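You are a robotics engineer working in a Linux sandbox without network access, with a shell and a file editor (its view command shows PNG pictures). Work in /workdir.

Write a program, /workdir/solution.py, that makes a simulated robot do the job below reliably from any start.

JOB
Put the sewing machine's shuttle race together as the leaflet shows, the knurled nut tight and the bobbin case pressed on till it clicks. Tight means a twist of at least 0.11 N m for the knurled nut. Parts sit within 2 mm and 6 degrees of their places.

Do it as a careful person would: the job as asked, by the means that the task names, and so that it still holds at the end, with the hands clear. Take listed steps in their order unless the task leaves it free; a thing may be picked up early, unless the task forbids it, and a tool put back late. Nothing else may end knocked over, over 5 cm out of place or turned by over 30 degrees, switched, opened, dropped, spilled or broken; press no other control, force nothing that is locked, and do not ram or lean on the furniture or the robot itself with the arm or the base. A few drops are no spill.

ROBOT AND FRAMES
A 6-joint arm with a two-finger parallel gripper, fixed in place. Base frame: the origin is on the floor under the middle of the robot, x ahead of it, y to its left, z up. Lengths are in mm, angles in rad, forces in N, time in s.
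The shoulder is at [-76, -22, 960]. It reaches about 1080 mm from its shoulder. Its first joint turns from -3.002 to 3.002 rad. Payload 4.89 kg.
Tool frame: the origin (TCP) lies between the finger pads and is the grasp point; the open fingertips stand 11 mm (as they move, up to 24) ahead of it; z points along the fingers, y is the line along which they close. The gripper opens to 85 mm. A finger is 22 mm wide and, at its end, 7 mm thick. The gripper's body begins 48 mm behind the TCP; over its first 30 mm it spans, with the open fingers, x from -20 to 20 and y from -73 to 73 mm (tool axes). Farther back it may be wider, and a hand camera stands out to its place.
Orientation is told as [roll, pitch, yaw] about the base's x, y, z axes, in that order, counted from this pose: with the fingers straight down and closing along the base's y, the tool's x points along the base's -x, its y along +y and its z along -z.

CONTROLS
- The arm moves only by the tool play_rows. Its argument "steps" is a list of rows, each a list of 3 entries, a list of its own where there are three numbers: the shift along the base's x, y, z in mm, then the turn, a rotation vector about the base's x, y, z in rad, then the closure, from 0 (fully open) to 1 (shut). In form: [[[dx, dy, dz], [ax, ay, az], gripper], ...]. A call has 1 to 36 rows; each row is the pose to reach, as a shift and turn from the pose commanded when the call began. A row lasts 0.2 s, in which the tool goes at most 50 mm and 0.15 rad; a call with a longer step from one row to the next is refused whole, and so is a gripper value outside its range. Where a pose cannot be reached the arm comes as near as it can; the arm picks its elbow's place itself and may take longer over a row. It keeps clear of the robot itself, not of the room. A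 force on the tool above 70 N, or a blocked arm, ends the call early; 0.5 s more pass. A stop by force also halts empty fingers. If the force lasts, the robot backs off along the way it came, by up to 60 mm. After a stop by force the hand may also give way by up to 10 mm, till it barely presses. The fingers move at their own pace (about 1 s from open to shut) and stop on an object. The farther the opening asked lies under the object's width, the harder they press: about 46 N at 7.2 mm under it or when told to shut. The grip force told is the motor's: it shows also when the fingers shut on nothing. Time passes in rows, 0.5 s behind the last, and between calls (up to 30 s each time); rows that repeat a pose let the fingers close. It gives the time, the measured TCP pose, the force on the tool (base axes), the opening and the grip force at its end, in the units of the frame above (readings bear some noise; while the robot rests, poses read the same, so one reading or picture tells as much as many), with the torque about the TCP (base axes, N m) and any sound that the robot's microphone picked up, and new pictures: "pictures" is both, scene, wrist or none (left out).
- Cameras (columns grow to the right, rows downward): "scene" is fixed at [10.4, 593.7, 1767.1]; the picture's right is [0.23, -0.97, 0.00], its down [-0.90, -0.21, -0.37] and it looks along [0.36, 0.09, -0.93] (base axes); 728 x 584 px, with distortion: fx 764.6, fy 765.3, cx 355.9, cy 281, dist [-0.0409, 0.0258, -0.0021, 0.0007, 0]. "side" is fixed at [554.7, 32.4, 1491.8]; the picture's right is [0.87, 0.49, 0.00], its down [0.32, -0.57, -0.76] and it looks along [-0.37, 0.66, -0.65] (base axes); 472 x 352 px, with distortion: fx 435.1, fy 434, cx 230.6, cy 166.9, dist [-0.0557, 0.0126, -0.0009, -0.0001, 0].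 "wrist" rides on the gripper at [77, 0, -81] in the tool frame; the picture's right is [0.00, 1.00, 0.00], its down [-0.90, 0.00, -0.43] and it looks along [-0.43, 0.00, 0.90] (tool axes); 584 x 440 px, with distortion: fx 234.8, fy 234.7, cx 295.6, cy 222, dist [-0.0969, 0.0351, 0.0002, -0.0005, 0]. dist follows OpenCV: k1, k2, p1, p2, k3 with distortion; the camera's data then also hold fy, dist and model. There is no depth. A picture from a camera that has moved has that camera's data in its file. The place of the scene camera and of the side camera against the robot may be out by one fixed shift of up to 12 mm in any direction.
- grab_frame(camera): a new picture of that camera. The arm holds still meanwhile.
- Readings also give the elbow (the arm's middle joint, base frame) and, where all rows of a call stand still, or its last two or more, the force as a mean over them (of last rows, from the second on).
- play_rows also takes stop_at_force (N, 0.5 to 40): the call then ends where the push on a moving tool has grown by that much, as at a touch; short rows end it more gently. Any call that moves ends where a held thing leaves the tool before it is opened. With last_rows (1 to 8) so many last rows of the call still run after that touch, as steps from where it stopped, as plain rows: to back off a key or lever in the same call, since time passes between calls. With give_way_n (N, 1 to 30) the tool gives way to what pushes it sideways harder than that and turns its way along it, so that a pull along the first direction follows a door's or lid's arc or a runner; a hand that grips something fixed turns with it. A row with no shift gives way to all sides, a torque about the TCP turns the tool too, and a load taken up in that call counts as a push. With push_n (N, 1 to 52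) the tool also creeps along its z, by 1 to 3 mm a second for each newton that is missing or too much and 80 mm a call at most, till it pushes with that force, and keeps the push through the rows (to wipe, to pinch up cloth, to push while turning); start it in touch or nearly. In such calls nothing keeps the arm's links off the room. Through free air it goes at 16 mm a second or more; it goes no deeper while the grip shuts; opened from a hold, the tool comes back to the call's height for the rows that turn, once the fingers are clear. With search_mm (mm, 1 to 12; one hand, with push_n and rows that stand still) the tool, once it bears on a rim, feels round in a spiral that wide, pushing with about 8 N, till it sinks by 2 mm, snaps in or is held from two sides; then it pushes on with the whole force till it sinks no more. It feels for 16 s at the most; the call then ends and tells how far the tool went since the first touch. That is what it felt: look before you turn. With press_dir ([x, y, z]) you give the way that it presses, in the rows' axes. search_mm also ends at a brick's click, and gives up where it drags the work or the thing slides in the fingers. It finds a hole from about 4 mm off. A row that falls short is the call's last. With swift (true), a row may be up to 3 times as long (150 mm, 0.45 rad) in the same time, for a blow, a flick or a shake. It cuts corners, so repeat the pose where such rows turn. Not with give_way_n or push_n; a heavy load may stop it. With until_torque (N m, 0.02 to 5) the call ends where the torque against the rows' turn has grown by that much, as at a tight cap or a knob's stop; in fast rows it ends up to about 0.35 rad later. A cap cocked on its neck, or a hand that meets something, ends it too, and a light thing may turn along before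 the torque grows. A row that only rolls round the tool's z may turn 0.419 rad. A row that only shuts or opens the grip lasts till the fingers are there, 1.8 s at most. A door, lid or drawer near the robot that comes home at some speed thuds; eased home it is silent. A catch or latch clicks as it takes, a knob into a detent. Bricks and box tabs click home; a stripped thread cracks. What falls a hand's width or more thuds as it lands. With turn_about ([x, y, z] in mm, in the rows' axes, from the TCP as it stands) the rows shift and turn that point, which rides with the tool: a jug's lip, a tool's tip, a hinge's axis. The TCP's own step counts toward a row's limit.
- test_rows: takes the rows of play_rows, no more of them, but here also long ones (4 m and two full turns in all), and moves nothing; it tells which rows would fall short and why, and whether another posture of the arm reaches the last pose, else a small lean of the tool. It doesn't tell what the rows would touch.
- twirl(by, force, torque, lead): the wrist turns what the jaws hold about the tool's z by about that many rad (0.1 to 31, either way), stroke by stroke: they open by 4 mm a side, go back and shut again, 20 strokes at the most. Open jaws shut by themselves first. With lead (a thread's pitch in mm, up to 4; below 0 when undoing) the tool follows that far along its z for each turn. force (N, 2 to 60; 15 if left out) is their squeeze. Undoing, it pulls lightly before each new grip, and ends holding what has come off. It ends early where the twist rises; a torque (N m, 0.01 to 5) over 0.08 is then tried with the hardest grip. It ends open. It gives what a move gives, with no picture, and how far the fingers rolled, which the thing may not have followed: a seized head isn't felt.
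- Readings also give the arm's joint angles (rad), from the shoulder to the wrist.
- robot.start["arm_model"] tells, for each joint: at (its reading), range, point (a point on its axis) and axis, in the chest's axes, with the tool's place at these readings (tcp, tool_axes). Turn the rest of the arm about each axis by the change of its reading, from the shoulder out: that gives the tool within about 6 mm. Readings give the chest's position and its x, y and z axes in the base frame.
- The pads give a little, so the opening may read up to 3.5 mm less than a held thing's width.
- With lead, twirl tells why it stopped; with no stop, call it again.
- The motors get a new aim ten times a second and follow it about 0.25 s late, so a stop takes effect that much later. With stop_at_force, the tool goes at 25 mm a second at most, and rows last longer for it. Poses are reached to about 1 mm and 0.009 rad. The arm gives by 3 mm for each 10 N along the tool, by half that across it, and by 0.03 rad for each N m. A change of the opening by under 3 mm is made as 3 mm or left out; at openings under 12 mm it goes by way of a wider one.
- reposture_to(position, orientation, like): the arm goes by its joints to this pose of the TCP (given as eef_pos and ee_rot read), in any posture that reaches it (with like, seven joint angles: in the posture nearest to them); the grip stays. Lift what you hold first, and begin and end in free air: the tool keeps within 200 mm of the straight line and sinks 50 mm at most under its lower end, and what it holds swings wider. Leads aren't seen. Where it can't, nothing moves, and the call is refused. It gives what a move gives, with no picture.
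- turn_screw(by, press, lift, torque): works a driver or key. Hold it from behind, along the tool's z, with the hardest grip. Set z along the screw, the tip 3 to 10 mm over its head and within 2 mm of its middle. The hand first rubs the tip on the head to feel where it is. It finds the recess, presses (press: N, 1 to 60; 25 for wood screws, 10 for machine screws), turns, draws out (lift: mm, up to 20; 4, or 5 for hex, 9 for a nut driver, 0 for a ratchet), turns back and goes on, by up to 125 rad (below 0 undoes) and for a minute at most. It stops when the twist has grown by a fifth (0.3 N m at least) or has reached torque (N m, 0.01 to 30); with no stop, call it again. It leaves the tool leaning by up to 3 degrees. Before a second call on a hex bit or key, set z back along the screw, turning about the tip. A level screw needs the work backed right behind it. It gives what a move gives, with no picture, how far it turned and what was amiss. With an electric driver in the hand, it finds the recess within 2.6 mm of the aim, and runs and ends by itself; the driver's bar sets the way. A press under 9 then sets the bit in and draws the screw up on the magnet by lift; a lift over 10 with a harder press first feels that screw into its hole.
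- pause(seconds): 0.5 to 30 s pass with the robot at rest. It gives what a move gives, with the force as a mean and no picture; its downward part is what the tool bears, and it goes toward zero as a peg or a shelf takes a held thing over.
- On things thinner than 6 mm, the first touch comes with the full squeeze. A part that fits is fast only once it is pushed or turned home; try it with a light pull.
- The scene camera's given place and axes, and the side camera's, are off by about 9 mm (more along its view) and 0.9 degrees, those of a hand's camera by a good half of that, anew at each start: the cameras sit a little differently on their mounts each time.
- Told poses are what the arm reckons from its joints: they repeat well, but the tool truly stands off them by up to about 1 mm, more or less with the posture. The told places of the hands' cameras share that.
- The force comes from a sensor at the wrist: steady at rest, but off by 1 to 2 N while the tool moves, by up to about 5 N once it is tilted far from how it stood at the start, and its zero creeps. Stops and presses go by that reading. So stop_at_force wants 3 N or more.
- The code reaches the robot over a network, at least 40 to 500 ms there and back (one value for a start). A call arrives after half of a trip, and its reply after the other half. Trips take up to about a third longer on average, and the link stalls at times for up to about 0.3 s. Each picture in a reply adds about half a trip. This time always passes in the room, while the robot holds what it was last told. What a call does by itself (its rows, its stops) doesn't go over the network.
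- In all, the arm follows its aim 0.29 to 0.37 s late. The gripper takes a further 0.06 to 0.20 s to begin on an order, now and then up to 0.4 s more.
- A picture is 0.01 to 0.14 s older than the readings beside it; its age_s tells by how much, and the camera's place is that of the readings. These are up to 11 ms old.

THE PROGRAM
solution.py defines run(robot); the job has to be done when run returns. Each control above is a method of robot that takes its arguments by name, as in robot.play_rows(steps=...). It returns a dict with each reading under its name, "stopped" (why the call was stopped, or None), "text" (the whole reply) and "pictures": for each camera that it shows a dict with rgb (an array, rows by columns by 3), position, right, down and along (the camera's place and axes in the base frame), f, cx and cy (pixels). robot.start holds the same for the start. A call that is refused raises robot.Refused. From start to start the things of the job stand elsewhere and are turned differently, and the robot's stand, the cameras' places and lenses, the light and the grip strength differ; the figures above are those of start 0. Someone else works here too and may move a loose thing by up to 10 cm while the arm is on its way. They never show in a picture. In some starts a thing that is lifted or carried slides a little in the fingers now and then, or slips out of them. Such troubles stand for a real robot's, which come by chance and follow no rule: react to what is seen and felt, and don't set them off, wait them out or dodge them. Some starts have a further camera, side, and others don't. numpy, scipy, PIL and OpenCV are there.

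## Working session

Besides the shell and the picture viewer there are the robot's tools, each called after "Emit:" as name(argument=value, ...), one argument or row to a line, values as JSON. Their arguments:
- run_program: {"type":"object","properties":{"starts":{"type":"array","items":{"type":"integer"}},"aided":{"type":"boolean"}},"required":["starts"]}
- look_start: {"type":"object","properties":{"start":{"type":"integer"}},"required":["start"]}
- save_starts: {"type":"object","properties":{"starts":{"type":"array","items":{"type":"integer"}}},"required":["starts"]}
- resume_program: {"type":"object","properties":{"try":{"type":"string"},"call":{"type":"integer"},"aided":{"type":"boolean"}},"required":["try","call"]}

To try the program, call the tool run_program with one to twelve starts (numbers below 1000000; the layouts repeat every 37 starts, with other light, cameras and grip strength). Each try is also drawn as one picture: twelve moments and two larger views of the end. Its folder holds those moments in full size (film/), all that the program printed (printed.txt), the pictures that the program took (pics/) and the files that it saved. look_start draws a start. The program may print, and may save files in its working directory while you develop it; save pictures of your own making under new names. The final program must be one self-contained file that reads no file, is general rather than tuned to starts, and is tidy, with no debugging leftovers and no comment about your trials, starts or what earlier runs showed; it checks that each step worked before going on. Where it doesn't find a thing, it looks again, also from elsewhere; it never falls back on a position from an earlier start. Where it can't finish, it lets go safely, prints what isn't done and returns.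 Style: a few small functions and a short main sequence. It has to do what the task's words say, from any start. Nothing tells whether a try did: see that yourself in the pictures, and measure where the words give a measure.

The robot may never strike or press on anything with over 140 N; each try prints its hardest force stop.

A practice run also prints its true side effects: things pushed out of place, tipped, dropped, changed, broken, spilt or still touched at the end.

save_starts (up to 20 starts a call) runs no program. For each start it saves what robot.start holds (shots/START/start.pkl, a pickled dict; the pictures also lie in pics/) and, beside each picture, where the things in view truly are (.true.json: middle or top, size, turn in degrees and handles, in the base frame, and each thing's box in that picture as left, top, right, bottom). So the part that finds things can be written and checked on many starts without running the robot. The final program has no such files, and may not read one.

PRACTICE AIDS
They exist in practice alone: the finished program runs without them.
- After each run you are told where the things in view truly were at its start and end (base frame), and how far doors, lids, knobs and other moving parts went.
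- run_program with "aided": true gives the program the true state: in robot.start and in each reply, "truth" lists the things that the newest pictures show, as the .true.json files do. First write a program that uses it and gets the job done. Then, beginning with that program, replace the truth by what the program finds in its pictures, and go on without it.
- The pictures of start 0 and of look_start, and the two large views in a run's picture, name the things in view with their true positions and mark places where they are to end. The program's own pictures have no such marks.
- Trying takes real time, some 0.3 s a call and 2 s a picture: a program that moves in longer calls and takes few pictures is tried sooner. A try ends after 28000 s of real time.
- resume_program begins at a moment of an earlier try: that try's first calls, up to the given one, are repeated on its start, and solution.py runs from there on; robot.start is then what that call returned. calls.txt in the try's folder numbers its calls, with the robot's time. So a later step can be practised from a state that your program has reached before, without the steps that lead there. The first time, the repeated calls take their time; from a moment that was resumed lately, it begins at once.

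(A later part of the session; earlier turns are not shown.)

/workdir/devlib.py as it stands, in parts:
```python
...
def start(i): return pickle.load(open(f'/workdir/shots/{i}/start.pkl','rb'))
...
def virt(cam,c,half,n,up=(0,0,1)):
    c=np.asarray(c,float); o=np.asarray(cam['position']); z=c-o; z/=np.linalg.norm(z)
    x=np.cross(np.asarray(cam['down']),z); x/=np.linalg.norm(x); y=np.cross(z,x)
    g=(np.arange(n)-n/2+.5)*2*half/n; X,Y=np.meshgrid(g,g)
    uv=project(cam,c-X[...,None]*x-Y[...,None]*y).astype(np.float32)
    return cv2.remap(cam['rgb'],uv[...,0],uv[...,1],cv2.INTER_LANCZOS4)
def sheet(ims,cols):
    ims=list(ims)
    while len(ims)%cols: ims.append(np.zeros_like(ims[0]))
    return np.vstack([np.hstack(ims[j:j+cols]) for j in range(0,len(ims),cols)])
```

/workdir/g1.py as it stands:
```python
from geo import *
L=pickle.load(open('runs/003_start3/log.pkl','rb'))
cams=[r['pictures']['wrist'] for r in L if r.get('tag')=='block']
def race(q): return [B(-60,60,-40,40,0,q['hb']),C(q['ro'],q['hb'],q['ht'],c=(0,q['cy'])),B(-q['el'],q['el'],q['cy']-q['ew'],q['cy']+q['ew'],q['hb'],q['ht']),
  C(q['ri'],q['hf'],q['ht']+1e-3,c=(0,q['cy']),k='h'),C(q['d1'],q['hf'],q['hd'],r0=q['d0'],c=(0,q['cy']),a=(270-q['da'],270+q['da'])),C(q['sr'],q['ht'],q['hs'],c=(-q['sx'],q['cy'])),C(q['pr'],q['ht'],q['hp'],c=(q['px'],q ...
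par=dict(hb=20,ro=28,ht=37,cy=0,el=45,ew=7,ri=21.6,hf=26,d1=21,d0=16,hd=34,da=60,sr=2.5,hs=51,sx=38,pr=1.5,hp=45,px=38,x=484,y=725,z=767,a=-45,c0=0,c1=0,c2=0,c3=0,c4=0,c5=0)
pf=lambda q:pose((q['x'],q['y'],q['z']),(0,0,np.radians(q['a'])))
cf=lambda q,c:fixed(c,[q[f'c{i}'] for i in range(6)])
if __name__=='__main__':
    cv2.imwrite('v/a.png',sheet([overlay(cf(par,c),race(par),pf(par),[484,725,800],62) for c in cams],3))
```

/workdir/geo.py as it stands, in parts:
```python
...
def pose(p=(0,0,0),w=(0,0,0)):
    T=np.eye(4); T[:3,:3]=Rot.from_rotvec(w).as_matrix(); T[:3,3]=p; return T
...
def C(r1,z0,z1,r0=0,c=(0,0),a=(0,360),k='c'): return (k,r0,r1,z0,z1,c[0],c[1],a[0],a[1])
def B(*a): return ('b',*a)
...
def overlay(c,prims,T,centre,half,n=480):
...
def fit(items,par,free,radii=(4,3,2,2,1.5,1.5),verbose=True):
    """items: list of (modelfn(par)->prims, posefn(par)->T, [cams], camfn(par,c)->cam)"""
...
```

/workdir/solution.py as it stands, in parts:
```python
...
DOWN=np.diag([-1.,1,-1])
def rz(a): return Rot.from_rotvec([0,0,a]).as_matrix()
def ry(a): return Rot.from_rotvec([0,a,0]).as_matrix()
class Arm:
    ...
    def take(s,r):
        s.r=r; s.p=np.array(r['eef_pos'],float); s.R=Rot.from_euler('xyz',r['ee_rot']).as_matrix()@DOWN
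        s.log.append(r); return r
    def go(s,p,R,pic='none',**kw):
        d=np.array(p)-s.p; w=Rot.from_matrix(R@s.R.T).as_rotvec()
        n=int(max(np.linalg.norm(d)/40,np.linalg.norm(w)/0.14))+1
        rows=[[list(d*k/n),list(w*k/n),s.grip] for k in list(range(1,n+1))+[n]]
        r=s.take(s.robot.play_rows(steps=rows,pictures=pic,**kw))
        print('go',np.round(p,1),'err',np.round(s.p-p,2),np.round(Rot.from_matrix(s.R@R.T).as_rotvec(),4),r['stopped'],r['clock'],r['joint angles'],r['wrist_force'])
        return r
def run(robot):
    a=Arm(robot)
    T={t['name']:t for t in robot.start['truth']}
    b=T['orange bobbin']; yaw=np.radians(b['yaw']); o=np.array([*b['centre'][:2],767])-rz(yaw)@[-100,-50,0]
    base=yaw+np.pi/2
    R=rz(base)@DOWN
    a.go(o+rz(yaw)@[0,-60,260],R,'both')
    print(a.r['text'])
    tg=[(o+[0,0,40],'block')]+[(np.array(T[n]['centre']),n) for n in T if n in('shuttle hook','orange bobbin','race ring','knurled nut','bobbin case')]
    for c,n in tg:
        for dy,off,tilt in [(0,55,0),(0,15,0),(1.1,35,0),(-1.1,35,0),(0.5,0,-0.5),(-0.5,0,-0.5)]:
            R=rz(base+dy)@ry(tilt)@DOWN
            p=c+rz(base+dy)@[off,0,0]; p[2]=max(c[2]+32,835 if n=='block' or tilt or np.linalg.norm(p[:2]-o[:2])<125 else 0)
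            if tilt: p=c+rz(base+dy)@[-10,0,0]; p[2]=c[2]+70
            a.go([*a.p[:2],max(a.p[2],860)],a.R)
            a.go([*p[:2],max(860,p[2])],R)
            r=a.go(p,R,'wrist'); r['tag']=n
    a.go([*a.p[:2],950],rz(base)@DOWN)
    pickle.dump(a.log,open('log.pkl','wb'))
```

View /workdir/v/a.png

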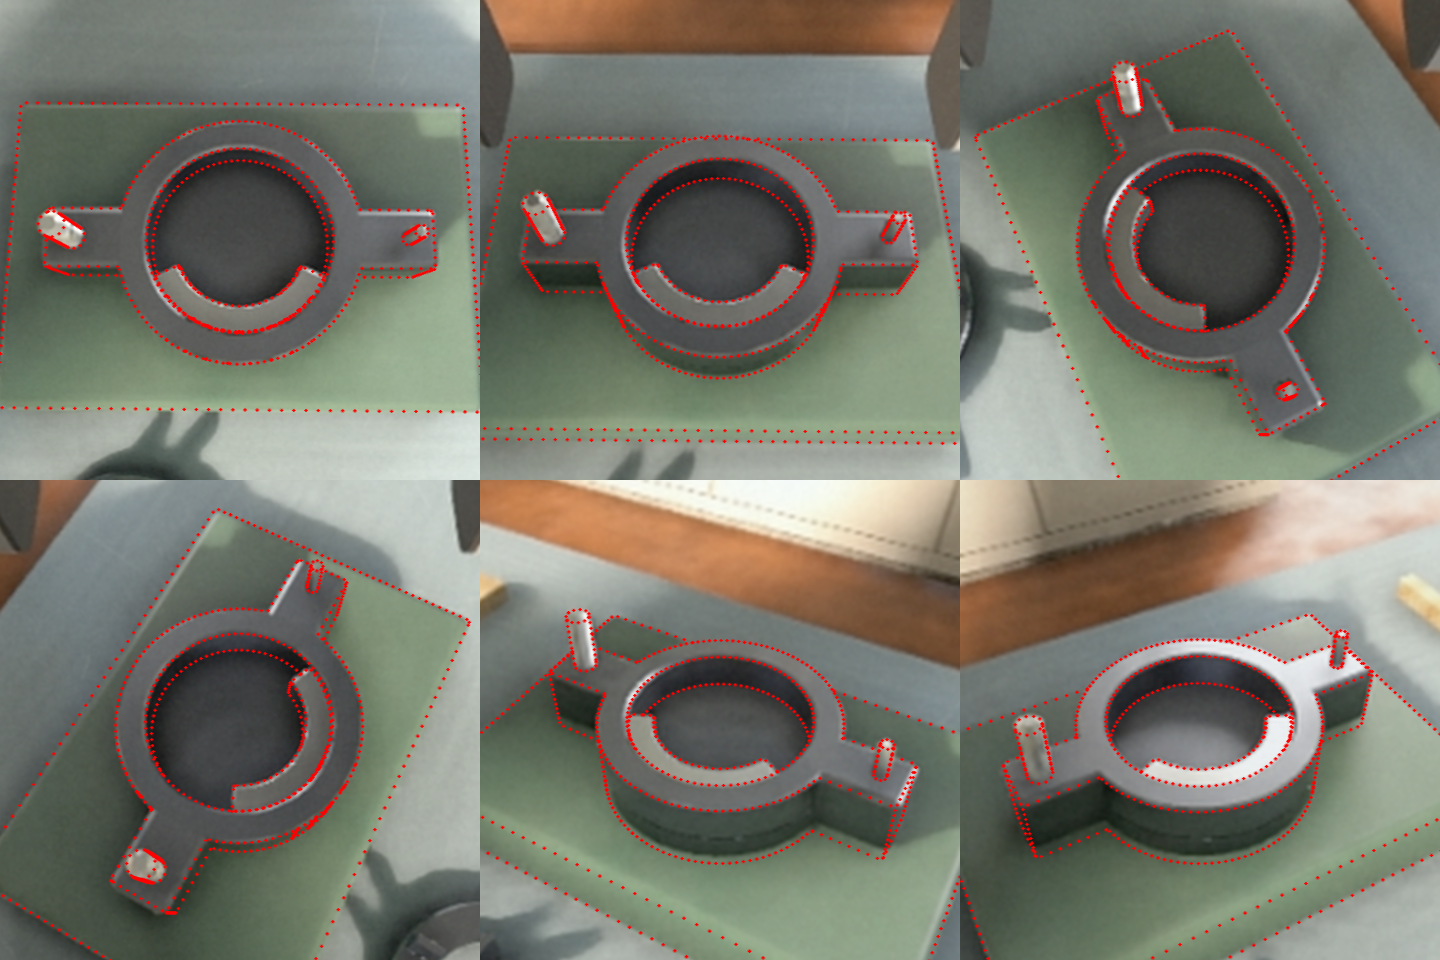

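```bash
cd /workdir; cat > g3.py <<'E'
from g1 import *
par=pickle.load(open('par_race.pkl','rb'))
def pf(q): return pose((q['x'],q['y'],q['z']),(0,0,np.radians(q['a'])))
def hook(q): return [C(q['rd'],0,q['hd']),C(q['r1'],0,q['hw'],r0=q['r0'],a=(90-q['aw'],90+q['aw'])),C(q['r0']+.01,0,q['hl'],r0=q['rd']-.01,a=(90-q['aw'],90+q['aw'])),C(q['rp'],q['hd'],q['hp'])]
def ring(q): return [C(q['ro'],0,q['h']),B(-q['el'],q['el'],-q['ew'],q['ew'],0,q['h']),C(q['ri'],0,q['h'],k='h'),C(q['ra'],0,q['h'],c=(-q['sx'],0),k='h'),C(q['rb'],0,q['h'],c=(q['sx'],0),k='h'),
   B(q['l0'],q['l1'],q['y0'],q['y1'],q['h'],q['hl']),B(-q['l1'],-q['l0'],q['y0'],q['y1'],q['h'],q['hl'])]
def case(q): return [C(q['ro'],0,q['h']),C(q['rt'],q['h'],q['ht']),B(-q['bl'],q['bl'],-q['bw'],q['bw'],q['ht'],q['hb']),B(-q['fw'],q['fw'],q['ro']-1,q['fl'],q['f0'],q['f1'])]
def nut(q): return [C(q['ro'],0,q['h'],r0=q['ri'])]
def bob(q): return [C(q['ro'],q['h']-1,q['h'],r0=q['ri']),C(q['rt'],1,q['h']-1,r0=q['ri']),C(q['ro'],0,1,r0=q['ri']),C(q['rp'],-8,0)]
def off(c,a,d): a=np.radians(a); return dict(x=c[0]+np.sin(a)*d,y=c[1]-np.cos(a)*d)
J=[('shuttle hook',hook,dict(rd=13,hd=6,r1=20.8,r0=17.5,hw=9.5,aw=90,hl=3,rp=2.5,hp=20,**off((484,586),-57,4),z=767,a=-57),28),
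('race ring',ring,dict(ro=28,h=4,el=45,ew=7,ri=18,ra=3,rb=2.4,sx=38,l0=4.5,l1=7,y0=20,y1=28,hl=12,x=402,y=685,z=767,a=-48),50),
('bobbin case',case,dict(ro=12.4,h=15,rt=11,ht=16,bl=9,bw=2.7,hb=17,fw=2,fl=26,f0=12,f1=14,**off((257,855),149,6.7),z=758,a=149),26),
('knurled nut',nut,dict(ro=9.7,h=16,ri=2.6,x=621,y=539,z=758,a=0),18),
('orange bobbin',bob,dict(ro=10,h=12,ri=3,rt=9.3,rp=6,x=378,y=760,z=775,a=0),20)]
T={t['name']:t['centre'] for t in L[1]['truth']}
for n,mf,d,h in J:
    q=dict(par); q.update(d); cams=[r['pictures']['wrist'] for r in L if r.get('tag')==n]
    it=[(mf,pf,cams,cf)]; print(n)
    fit(it,q,['x','y','z','a'],radii=(4,3)); fit(it,q,list(d),radii=(3,2,2,1.5,1.5))
    cv2.imwrite('v/c_'+n.split()[-1]+'.png',sheet([overlay(cf(q,c),mf(q),pf(q),T[n],h,360) for c in cams[2:]],4))
cv2.imwrite('v/a.png',np.vstack([cv2.imread(f'v/c_{n}.png') for n in ('hook','ring','case','nut')]))
E
time python3 g3.py
```

```text
shuttle hook
med res 0.488 {'x': 480.42, 'y': 584.15, 'z': 765.58, 'a': -56.01}
med res 0.221 {'rd': 13.59, 'hd': 5.76, 'r1': 20.84, 'r0': 17.06, 'hw': 7.95, 'aw': 92.38, 'hl': 2.5, 'rp': 2.53, 'hp': 18.26, 'x': 480.57, 'y': 584.33, 'z': 766.87, 'a': -55.69}
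race ring
med res 0.417 {'x': 402.17, 'y': 685.65, 'z': 766.5, 'a': -48.48}
med res 0.232 {'ro': 27.94, 'h': 3.74, 'el': 44.94, 'ew': 7.06, 'ri': 18.42, 'ra': 2.58, 'rb': 1.91, 'sx': 38.12, 'l0': 5.26, 'l1': 7.49, 'y0': 19.89, 'y1': 26.77, 'hl': 11.23, 'x': 402.23, 'y': 685.69, 'z': 766.51, 'a': -48.44}
bobbin case
med res 0.421 {'x': 260.49, 'y': 862.05, 'z': 756.24, 'a': 148.94}
med res 0.286 {'ro': 12.22, 'h': 14.67, 'rt': 10.82, 'ht': 16.05, 'bl': 8.92, 'bw': 2.8, 'hb': 17.13, 'fw': 2.06, 'fl': 25.99, 'f0': 12.59, 'f1': 12.59, 'x': 260.37, 'y': 861.88, 'z': 756.56, 'a': 149.65}
knurled nut
med res 0.392 {'x': 620.52, 'y': 539.58, 'z': 756.58, 'a': 3.83}
med res 0.307 {'ro': 9.59, 'h': 12.43, 'ri': 2.51, 'x': 620.48, 'y': 539.65, 'z': 760.1, 'a': -1.8}
orange bobbin
med res 0.417 {'x': 377.99, 'y': 760.58, 'z': 773.91, 'a': -0.0}
med res 0.288 {'ro': 10.15, 'h': 10.82, 'ri': 2.67, 'rt': 9.82, 'rp': 7.56, 'x': 378.03, 'y': 760.64, 'z': 774.92, 'a': -9.5}
real	0m10.297s
user	0m16.254s
sys	0m0.372s
```

View /workdir/v/a.png

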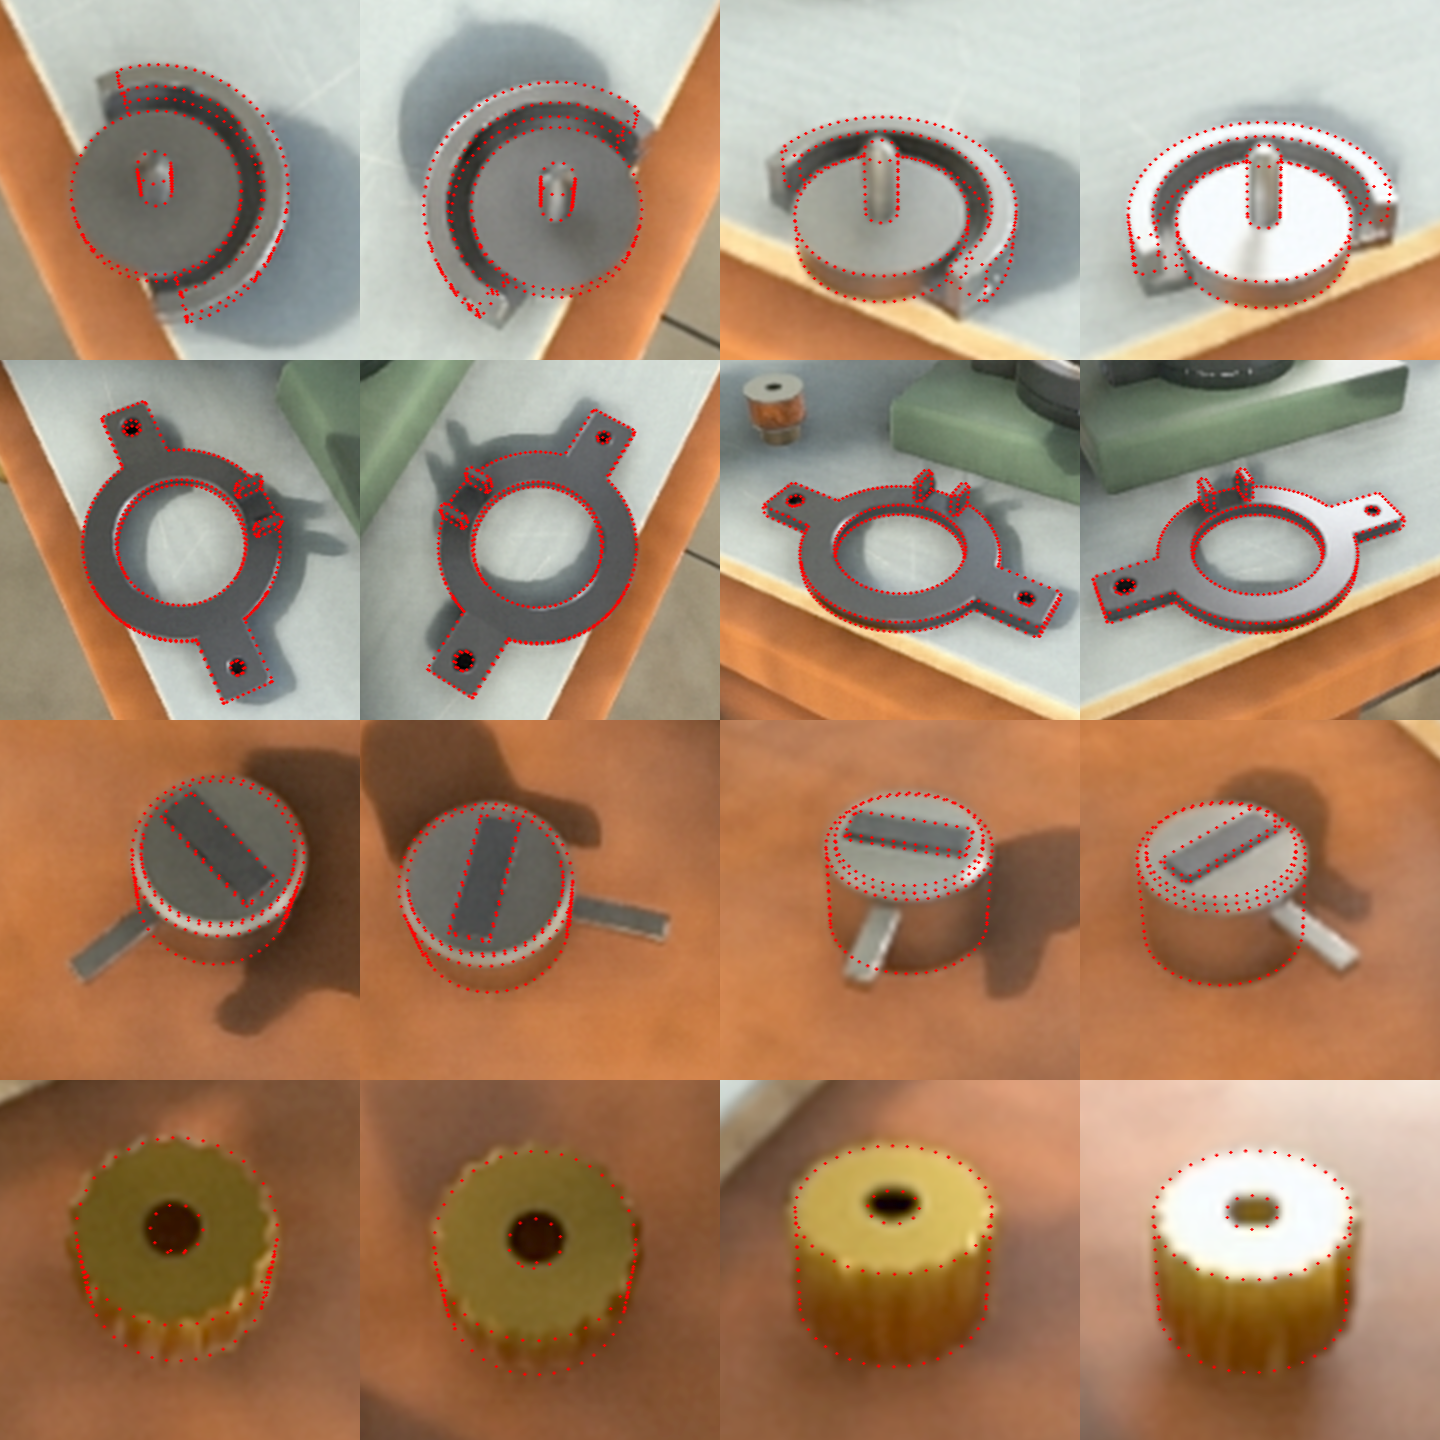

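```bash
cd /workdir; python3 - <<'E'
s=open('solution.py').read()
s=s[:s.index('def run(robot)')].replace("        print('go'","        if kw: print('go'")
s+='''
def run(robot):
    a=Arm(robot)
    T={t['name']:t for t in robot.start['truth']}
    b=T['orange bobbin']; yaw=np.radians(b['yaw']); o=np.array([*b['centre'][:2],767])-rz(yaw)@[-100,-50,0]
    base=yaw+np.pi/2
    R=rz(base)@DOWN
    a.go(o+rz(yaw)@[0,-60,260],R,'both')
    for x in (-170,0,170):
        r=a.go(o+rz(yaw)@[x,40,140],R,'wrist'); r['tag']='scan'
    tg=[(o+[0,0,40],'block')]+[(np.array(T[n]['centre']),n) for n in T if n in('knurled nut','bobbin case') and T[n]['tilt']>45]
    for c,n in tg:
        for dy,off,tilt in [(0,15,0),(1.4,20,0),(-1.4,20,0),(0.6,0,-0.5),(-0.6,0,-0.5)]:
            R=rz(base+dy)@ry(tilt)@DOWN
            p=c+rz(base+dy)@[off,0,0]; p[2]=max(c[2]+32,835 if n=='block' or tilt or np.linalg.norm(p[:2]-o[:2])<125 else 0)
            if tilt: p=c+rz(base+dy)@[-10,0,0]; p[2]=c[2]+70
            a.go([*a.p[:2],max(a.p[2],860)],a.R)
            a.go([*p[:2],max(860,p[2])],R)
            r=a.go(p,R,'wrist'); r['tag']=n
    R=rz(base)@DOWN
    a.go([*a.p[:2],900],R)
    if T['knurled nut']['tilt']>45:
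        for x in (-150,-40,70):
            r=a.go(o+rz(yaw)@[x,150,130],rz(base)@ry(-0.5)@DOWN,'wrist'); r['tag']='leaf'
        a.go(o+rz(yaw)@[110,-40,120],R)
        for g in (0,.2,.35,.5,.7,.85,.95,1):
            a.grip=g
            p=o+rz(yaw)@[130,-40,40]
            a.go(p,R); a.go(p,R); r=a.go(p,R,'wrist'); r['tag']='finger'
            a.go(p-[0,0,35],R,stop_at_force=4)
            r=a.take(robot.pause(seconds=0.6))
            print('touch',g,r['width'],r['eef_pos'],r['wrist_force'],r['grip_force'])
            a.go(p,R)
        print(r['text'])
    else:
        p=o+[0,0,100]; a.go(p,R)
        for d in ([0,0,0],[.3,0,0],[.3,0,0],[.3,0,0],[-.3,0,0],[-.3,0,0],[-.3,0,0],[1,0,0],[-1,0,0],[0,.5,0],[0,.5,0],[0,-.5,0],[0,-.5,0],[0,0,-.5],[0,0,-.5],[0,0,-5],[0,0,-5],[0,0,-10],[0,0,10],[3,0,0],[-3,0,0]):
            q=a.p; r=a.take(robot.play_rows(steps=[[d,[0,0,0],0]])); q1=a.p; a.take(robot.pause(seconds=1)); print(d,np.round(q1-q,2),np.round(a.p-q,2),np.round(a.p-p,2),r['ee_rot'],r['wrist_force'])
    a.go([*a.p[:2],950],rz(base)@DOWN)
    pickle.dump(a.log,open('log.pkl','wb'))
'''
open('solution.py','w').write(s)
E
```

```text
(no output)
```

Emit:
run_program(
  starts=[12,2,17],
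  aided=true,
)

```text
start 12: the program ran to its end; ended at 168 s after 88 calls; force stops 0; side effects: none; picture: runs/004_start12/film.png
truly, at the start (base frame, mm): shuttle hook middle [201.0, 782.0, 768.0], turned 16.0 degrees; orange bobbin middle [308.0, 689.0, 781.0], turned -45.0 degrees; race ring middle [573.0, 612.0, 773.0], turned 162.0 degrees; knurled nut middle [460.0, 766.0, 767.0], turned -52.0 degrees; bobbin case middle [436.0, 499.0, 776.0], turned -123.0 degrees; shuttle race block middle [414.0, 654.0, 792.0], turned -45.0 degrees; shuttle race work board middle [407.0, 647.0, 768.0], turned -45.0 degrees
truly, at the end (base frame, mm): shuttle hook middle [201.0, 782.0, 768.0], turned 16.0 degrees; orange bobbin middle [308.0, 689.0, 781.0], turned -45.0 degrees; race ring middle [573.0, 612.0, 773.0], turned 162.0 degrees; knurled nut middle [460.0, 766.0, 767.0], turned -52.0 degrees; bobbin case middle [436.0, 499.0, 776.0], turned -123.0 degrees; shuttle race block middle [414.0, 654.0, 792.0], turned -45.0 degrees; shuttle race work board middle [407.0, 647.0, 768.0], turned -45.0 degrees; shuttle race leaflet middle [524.0, 893.0, 891.0], turned -45.0 degrees; left table drawer middle [326.0, 750.0, 666.0], slid to 0.0 (shut 0.0, open 240.0); phone pouch middle [803.0, 745.0, 765.0], its own corners [[667.0, 659.0, 759.0], [733.0, 592.0, 759.0], [930.0, 779.0, 761.0], [850.0, 885.0, 764.0]], 100% lying open
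truly, parts that move: left table drawer slides from 0 (shut) to 240 (open) mm: 0 at the start, 0 to 0 on the way, 0 at the end; table leaf turns from 0 (shut) to 119 (open) degrees: -0 at the start, -0 to -0 on the way, -0 at the end; needle bar slides from -3 (shut) to 29 (open) mm: 29 at the start, 29 to 29 on the way, 29 at the end; slide plate slides from 0 (shut) to 52 (open) mm: 0 at the start, 0 to 0 on the way, 0 at the end; presser foot slides from 0 (shut) to 10 (open) mm: 1 at the start, 1 to 1 on the way, 1 at the end
7] 0.1
go [477.7 533.4 772. ] err [-0.21 -0.34 14.3 ] [0.0035 0.0021 0.0016] stopped in row 1: the force on the tool changed by as much as was asked; the commanded pose now lies on the row's line, as far along as the tool got 115.8 [0.705, 0.688, 0.0, 1.609, 2.299, 1.567, -0.08] [-0.2, -0.3, 0.8]
touch 0.35 55.2 [477.4, 533.1, 786.4] [0.1, -0.3, 0.4] 0.0
go [477.7 533.4 772. ] err [ 0.09 -0.54 16.7 ] [-0.0021 -0.0021  0.0036] stopped in row 1: the force on the tool changed by as much as was asked; the commanded pose now lies on the row's line, as far along as the tool got 125.2 [0.709, 0.686, 0.0, 1.604, 2.29, 1.574, -0.08] [0.3, -0.2, 1.5]
touch 0.5 42.4 [477.7, 532.9, 788.7] [0.3, -0.3, 0.9] 0.0
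go [477.7 533.4 772. ] err [ 0.29 -0.24 18.5 ] [-0.0035  0.0035  0.0016] stopped in row 1: the force on the tool changed by as much as was asked; the commanded pose now lies on the row's line, as far along as the tool got 134.6 [0.707, 0.684, 0.0, 1.6, 2.279, 1.573, -0.079] [0.8, 0.0, 1.0]
touch 0.7 25.2 [478.0, 533.1, 790.5] [0.7, -0.3, 0.8] 0.1
go [477.7 533.4 772. ] err [-0.41  0.06 19.  ] [ 0.005  -0.0021  0.0016] stopped in row 1: the force on the tool changed by as much as was asked; the commanded pose now lies on the row's line, as far along as the tool got 144.1 [0.707, 0.681, 0.0, 1.609, 2.293, 1.567, -0.079] [0.5, -0.6, 0.9]
touch 0.85 12.4 [477.3, 533.6, 791.0] [0.4, -0.7, 0.2] 0.1
go [477.7 533.4 772. ] err [ 0.19 -0.84 18.5 ] [-0.0014  0.0014 -0.0054] stopped in row 1: the force on the tool changed by as much as was asked; the commanded pose now lies on the row's line, as far along as the tool got 153.6 [0.707, 0.682, 0.0, 1.602, 2.283, 1.571, -0.073] [0.7, -0.5, -0.6]
touch 0.95 4.0 [478.0, 532.6, 790.7] [0.7, -0.6, 0.4] 0.0
go [477.7 533.4 772. ] err [-1.00e-02  3.60e-01  1.83e+01] [-0.0014  0.0014  0.0036] stopped in row 1: the force on the tool changed by as much as was asked; the commanded pose now lies on the row's line, as far along as the tool got 163.1 [0.707, 0.684, 0.0, 1.6, 2.283, 1.571, -0.08] [-0.2, -0.6, 1.5]
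touch 1 0.0 [477.7, 533.8, 790.3] [0.0, -0.7, 1.1] 39.3
clock: 164.6
eef_pos: [477.7, 533.8, 790.3]
ee_rot: [0.0, 0.002, 0.789]
wrist_force: [0.0, -0.7, 1.1]
mean force: [0.06, -0.56, 1.2]
moment: [0.12, 0.03, 0.01]
width: 0.0
grip_force: 39.3
joint angles: [0.709, 0.684, 0.0, 1.6, 2.283, 1.571, -0.08]
elbow: [258.8, 180.1, 1288.9]
chest position: [-0.1, -0.1, 959.9]
chest axes: [[1.0, 0.0, 0.0], [0.0, 1.0, 0.0], [0.0, 0.0, 1.0]]

start 2: the program ran to its end; ended at 135 s after 79 calls; force stops 0; side effects: none; picture: runs/004_start2/film.png
truly, at the start (base frame, mm): shuttle hook middle [680.0, 427.0, 777.0], turned 23.0 degrees; orange bobbin middle [484.0, 654.0, 781.0], turned -45.0 degrees; race ring middle [770.0, 506.0, 771.0], turned -137.0 degrees; knurled nut middle [589.0, 500.0, 775.0], turned 1.0 degrees; bobbin case middle [379.0, 744.0, 767.0], turned -125.0 degrees
truly, at the end (base frame, mm): shuttle hook middle [680.0, 427.0, 777.0], turned 23.0 degrees; orange bobbin middle [484.0, 654.0, 781.0], turned -45.0 degrees; race ring middle [770.0, 506.0, 771.0], turned -137.0 degrees; knurled nut middle [589.0, 500.0, 775.0], turned 1.0 degrees; bobbin case middle [379.0, 744.0, 767.0], turned -125.0 degrees; shuttle race block middle [590.0, 619.0, 792.0], turned -45.0 degrees; shuttle race work board middle [583.0, 612.0, 768.0], turned -45.0 degrees; shuttle race leaflet middle [705.0, 849.0, 891.0], turned -44.0 degrees; left table drawer middle [503.0, 715.0, 666.0], slid to 0.0 (shut 0.0, open 240.0); phone pouch middle [980.0, 710.0, 765.0], its own corners [[843.0, 623.0, 759.0], [910.0, 557.0, 759.0], [1106.0, 744.0, 761.0], [1027.0, 849.0, 764.0]], 100% lying open
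truly, parts that move: left table drawer slides from 0 (shut) to 240 (open) mm: 0 at the start, 0 to 0 on the way, 0 at the end; table leaf turns from 0 (shut) to 119 (open) degrees: -0 at the start, -0 to -0 on the way, -0 at the end; slide plate slides from 0 (shut) to 52 (open) mm: 0 at the start, 0 to 0 on the way, 0 at the end; presser foot slides from 0 (shut) to 10 (open) mm: 1 at the start, 1 to 1 on the way, 1 at the end
[0, 0, 0] [-0.4  0.3  0.1] [-0.3  0.3  0.1] [ 0.03  0.16 -0.4 ] [-0.006, 0.0, 0.789] [-0.1, 0.4, 0.1]
[0.3, 0, 0] [1.3 0.5 0.1] [1.2 0.5 0. ] [ 1.23  0.66 -0.4 ] [-0.006, 0.0, 0.789] [0.1, 0.2, -0.1]
[0.3, 0, 0] [0. 0. 0.] [0. 0. 0.] [ 1.23  0.66 -0.4 ] [-0.006, 0.0, 0.789] [0.0, -0.1, -0.1]
[0.3, 0, 0] [0. 0. 0.] [0. 0. 0.] [ 1.23  0.66 -0.4 ] [-0.006, 0.0, 0.789] [0.2, 0.1, 0.0]
[-0.3, 0, 0] [0. 0. 0.] [0. 0. 0.] [ 1.23  0.66 -0.4 ] [-0.006, 0.0, 0.789] [-0.2, -0.1, 0.0]
[-0.3, 0, 0] [0. 0. 0.] [0. 0. 0.] [ 1.23  0.66 -0.4 ] [-0.006, 0.0, 0.789] [-0.2, 0.3, -0.1]
[-0.3, 0, 0] [0. 0. 0.] [0. 0. 0.] [ 1.23  0.66 -0.4 ] [-0.006, 0.0, 0.789] [0.0, 0.2, -0.1]
[1, 0, 0] [0. 0. 0.] [0. 0. 0.] [ 1.23  0.66 -0.4 ] [-0.006, 0.0, 0.789] [-0.4, 0.3, 0.5]
[-1, 0, 0] [0. 0. 0.] [0. 0. 0.] [ 1.23  0.66 -0.4 ] [-0.006, 0.0, 0.789] [-0.3, 0.0, 0.1]
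[0, 0.5, 0] [0. 0. 0.] [0. 0. 0.] [ 1.23  0.66 -0.4 ] [-0.006, 0.0, 0.789] [0.0, -0.4, 0.0]
[0, 0.5, 0] [-0.4  0.7 -0.9] [-0.4  0.7 -0.9] [ 0.83  1.36 -1.3 ] [-0.006, 0.0, 0.789] [0.0, 0.5, 0.2]
[0, -0.5, 0] [0. 0. 0.] [0. 0. 0.] [ 0.83  1.36 -1.3 ] [-0.006, 0.0, 0.789] [0.1, 0.4, -0.1]
[0, -0.5, 0] [-0.8 -1.1  0.1] [-0.8 -1.1  0.2] [ 0.03  0.26 -1.1 ] [-0.006, 0.0, 0.789] [0.0, 0.2, 0.3]
[0, 0, -0.5] [0. 0. 0.] [0. 0. 0.] [ 0.03  0.26 -1.1 ] [-0.006, 0.0, 0.789] [0.1, 0.2, 0.0]
[0, 0, -0.5] [0. 0. 0.] [ 0.   0.  -0.1] [ 0.03  0.26 -1.2 ] [-0.006, 0.0, 0.789] [-0.2, 0.3, -0.1]
[0, 0, -5] [ 0.1  0.1 -5.1] [ 0.1  0.  -5. ] [ 0.13  0.26 -6.2 ] [-0.006, 0.0, 0.789] [0.3, 0.1, 0.0]
[0, 0, -5] [ 0.   0.2 -5.1] [ 0.   0.3 -5.4] [  0.13   0.56 -11.6 ] [-0.006, 0.0, 0.789] [0.3, 0.0, 0.4]
[0, 0, -10] [  0.2  -0.2 -10.1] [  0.2  -0.1 -10. ] [  0.33   0.46 -21.6 ] [-0.006, 0.002, 0.789] [0.1, 0.4, 0.5]
[0, 0, 10] [-0.1  0.1 10.2] [-0.1  0.1  9.9] [  0.23   0.56 -11.7 ] [-0.006, 0.0, 0.789] [0.4, 0.0, -0.4]
[3, 0, 0] [ 3.3 -0.3 -0.1] [ 3.3 -0.2  0. ] [  3.53   0.36 -11.7 ] [-0.006, 0.002, 0.789] [0.0, 0.1, -0.3]
[-3, 0, 0] [-3.1  0.2  0.5] [-3.1  0.2  0.3] [  0.43   0.56 -11.4 ] [-0.005, 0.0, 0.788] [0.4, 0.1, -0.3]

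start 17: the program ran to its end; ended at 127 s after 79 calls; force stops 0; side effects: none; picture: runs/004_start17/film.png
truly, at the start (base frame, mm): shuttle hook middle [400.0, 626.0, 777.0], turned -98.0 degrees; orange bobbin middle [378.0, 689.0, 781.0], turned -45.0 degrees; race ring middle [612.0, 670.0, 770.0], turned -41.0 degrees; knurled nut middle [533.0, 468.0, 775.0], turned 177.0 degrees; bobbin case middle [407.0, 795.0, 777.0], turned 21.0 degrees
truly, at the end (base frame, mm): shuttle hook middle [400.0, 626.0, 777.0], turned -98.0 degrees; orange bobbin middle [378.0, 689.0, 781.0], turned -45.0 degrees; race ring middle [612.0, 670.0, 770.0], turned -41.0 degrees; knurled nut middle [533.0, 468.0, 775.0], turned 177.0 degrees; bobbin case middle [407.0, 795.0, 777.0], turned 21.0 degrees; shuttle race block middle [484.0, 654.0, 792.0], turned -45.0 degrees; shuttle race work board middle [477.0, 647.0, 768.0], turned -45.0 degrees; shuttle race leaflet middle [594.0, 891.0, 891.0], turned -45.0 degrees; left table drawer middle [397.0, 750.0, 666.0], slid to 0.0 (shut 0.0, open 240.0); phone pouch middle [874.0, 745.0, 765.0], its own corners [[737.0, 659.0, 759.0], [804.0, 592.0, 759.0], [1000.0, 779.0, 761.0], [921.0, 885.0, 764.0]], 100% lying open
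truly, parts that move: left table drawer slides from 0 (shut) to 240 (open) mm: 0 at the start, 0 to 0 on the way, 0 at the end; table leaf turns from 0 (shut) to 119 (open) degrees: -0 at the start, -0 to -0 on the way, -0 at the end; needle bar slides from -3 (shut) to 29 (open) mm: 29 at the start, 29 to 29 on the way, 29 at the end; thread tension dial turns from -120 (shut) to 120 (open) degrees: 0 at the start, 0 to 0 on the way, 0 at the end; slide plate slides from 0 (shut) to 52 (open) mm: 0 at the start, 0 to 0 on the way, 0 at the end; foot pressure screw turns from -180 (shut) to 180 (open) degrees: 0 at the start, 0 to 0 on the way, 0 at the end; presser foot slides from 0 (shut) to 10 (open) mm: 1 at the start, 1 to 1 on the way, 1 at the end
[0, 0, 0] [-0.1  0.1  0. ] [-0.1  0.1  0. ] [-0.17 -0.44 -0.3 ] [-0.003, -0.002, 0.789] [0.5, 0.2, 0.6]
[0.3, 0, 0] [0. 0. 0.] [0. 0. 0.] [-0.17 -0.44 -0.3 ] [-0.003, -0.002, 0.789] [0.5, 0.1, 0.4]
[0.3, 0, 0] [1.  0.3 0.1] [0.9 0.3 0.1] [ 0.73 -0.14 -0.2 ] [-0.003, -0.002, 0.789] [0.4, 0.2, 0.7]
[0.3, 0, 0] [0. 0. 0.] [0. 0. 0.] [ 0.73 -0.14 -0.2 ] [-0.003, -0.002, 0.789] [0.4, 0.2, 0.6]
[-0.3, 0, 0] [0. 0. 0.] [0. 0. 0.] [ 0.73 -0.14 -0.2 ] [-0.003, -0.002, 0.789] [0.3, 0.2, 0.7]
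[-0.3, 0, 0] [0. 0. 0.] [0. 0. 0.] [ 0.73 -0.14 -0.2 ] [-0.003, -0.002, 0.789] [0.1, 0.2, 0.8]
[-0.3, 0, 0] [-0.7 -0.3  0.2] [-0.7 -0.4  0.2] [ 0.03 -0.54  0.  ] [-0.003, -0.002, 0.789] [0.4, -0.1, 0.8]
[1, 0, 0] [ 0.9  0.2 -0.2] [ 0.9  0.3 -0.1] [ 0.93 -0.24 -0.1 ] [-0.003, -0.002, 0.789] [0.4, 0.0, 0.7]
[-1, 0, 0] [-1.1 -0.2 -0.1] [-1.1 -0.3 -0.1] [-0.17 -0.54 -0.2 ] [-0.003, -0.002, 0.789] [0.4, 0.4, 0.5]
[0, 0.5, 0] [0. 0. 0.] [-0.1  0.1  0. ] [-0.27 -0.44 -0.2 ] [-0.003, -0.002, 0.789] [0.4, 0.3, 0.5]
[0, 0.5, 0] [-0.1  1.1  0. ] [-0.1  1.1  0. ] [-0.37  0.66 -0.2 ] [-0.003, -0.002, 0.789] [0.5, 0.3, 0.5]
[0, -0.5, 0] [0. 0. 0.] [0. 0. 0.] [-0.37  0.66 -0.2 ] [-0.003, -0.002, 0.789] [0.7, 0.2, 0.4]
[0, -0.5, 0] [ 0.3 -1.   0.2] [ 0.3 -1.   0.1] [-0.07 -0.34 -0.1 ] [-0.003, -0.002, 0.789] [0.5, 0.2, 0.2]
[0, 0, -0.5] [-0.1  0.2 -1.1] [-0.2  0.2 -1. ] [-0.27 -0.14 -1.1 ] [-0.003, -0.002, 0.789] [0.4, 0.1, 0.1]
[0, 0, -0.5] [ 0.   0.  -0.1] [0.1 0.  0. ] [-0.17 -0.14 -1.1 ] [-0.003, -0.002, 0.789] [0.5, 0.4, 0.2]
[0, 0, -5] [ 0.  -0.2 -5.2] [ 0.1 -0.2 -5. ] [-0.07 -0.34 -6.1 ] [-0.003, -0.002, 0.789] [0.3, 0.1, 0.9]
[0, 0, -5] [-0.1  0.  -5.2] [ 0.   0.1 -5. ] [ -0.07  -0.24 -11.1 ] [-0.003, -0.002, 0.789] [0.5, 0.0, 0.5]
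[0, 0, -10] [  0.    0.1 -10. ] [  0.    0.1 -10. ] [ -0.07  -0.14 -21.1 ] [-0.003, -0.002, 0.789] [0.4, -0.2, 0.4]
[0, 0, 10] [-0.1 -0.2  9.6] [-0.1 -0.2  9.3] [ -0.17  -0.34 -11.8 ] [-0.003, -0.002, 0.789] [0.7, -0.1, 0.0]
[3, 0, 0] [ 3.3 -0.2  0. ] [ 3.3 -0.2  0.2] [  3.13  -0.54 -11.6 ] [-0.003, -0.002, 0.789] [-0.3, 0.0, 0.3]
[-3, 0, 0] [-3.6  0.3  0. ] [-3.6  0.3 -0.1] [ -0.47  -0.24 -11.7 ] [-0.003, -0.002, 0.789] [0.7, -0.2, 0.0]
```

```bash
cd /workdir; grep touch runs/004_start12/printed.txt; python3 -c "
from devlib import *
ims=[]
for s,n,h in [(12,'knurled nut',18),(2,'bobbin case',26),(17,'bobbin case',26)]:
    L=pickle.load(open(f'runs/004_start{s}/log.pkl','rb'))
    T={t['name']:t['centre'] for t in L[0]['truth']}
    ims+=[virt(r['pictures']['wrist'],T[n],h,300)[...,::-1] for r in L if r.get('tag')==n]
ims=[(255*(im/255.)**0.7).astype(np.uint8) for im in ims]
cv2.imwrite('v/a.png',sheet(ims,5))
L=pickle.load(open(f'runs/004_start12/log.pkl','rb'))
ims=[r['pictures']['wrist']['rgb'][::-1,::-1,::-1][130:,40:540] for r in L if r.get('tag')=='leaf'][:2]
cv2.imwrite('v/b.png',cv2.resize(np.vstack([r['pictures']['wrist']['rgb'][::-1,::-1,::-1][130:370,40:540] for r in L if r.get('tag')=='leaf'][1:]),None,fx=2.5,fy=2.5,interpolation=cv2.INTER_CUBIC))
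ims=[r['pictures']['wrist']['rgb'][200:,120:470,::-1] for r in L if r.get('tag')=='finger']
cv2.imwrite('v/c.png',sheet(ims,4))
"
```

```text
touch 0 85.2 [478.0, 534.2, 777.5] [0.8, -0.1, 1.0] 0.0
touch 0.2 68.4 [477.5, 533.1, 783.3] [0.7, -0.2, 0.7] 0.1
touch 0.35 55.2 [477.4, 533.1, 786.4] [0.1, -0.3, 0.4] 0.0
touch 0.5 42.4 [477.7, 532.9, 788.7] [0.3, -0.3, 0.9] 0.0
touch 0.7 25.2 [478.0, 533.1, 790.5] [0.7, -0.3, 0.8] 0.1
touch 0.85 12.4 [477.3, 533.6, 791.0] [0.4, -0.7, 0.2] 0.1
touch 0.95 4.0 [478.0, 532.6, 790.7] [0.7, -0.6, 0.4] 0.0
touch 1 0.0 [477.7, 533.8, 790.3] [0.0, -0.7, 1.1] 39.3
```

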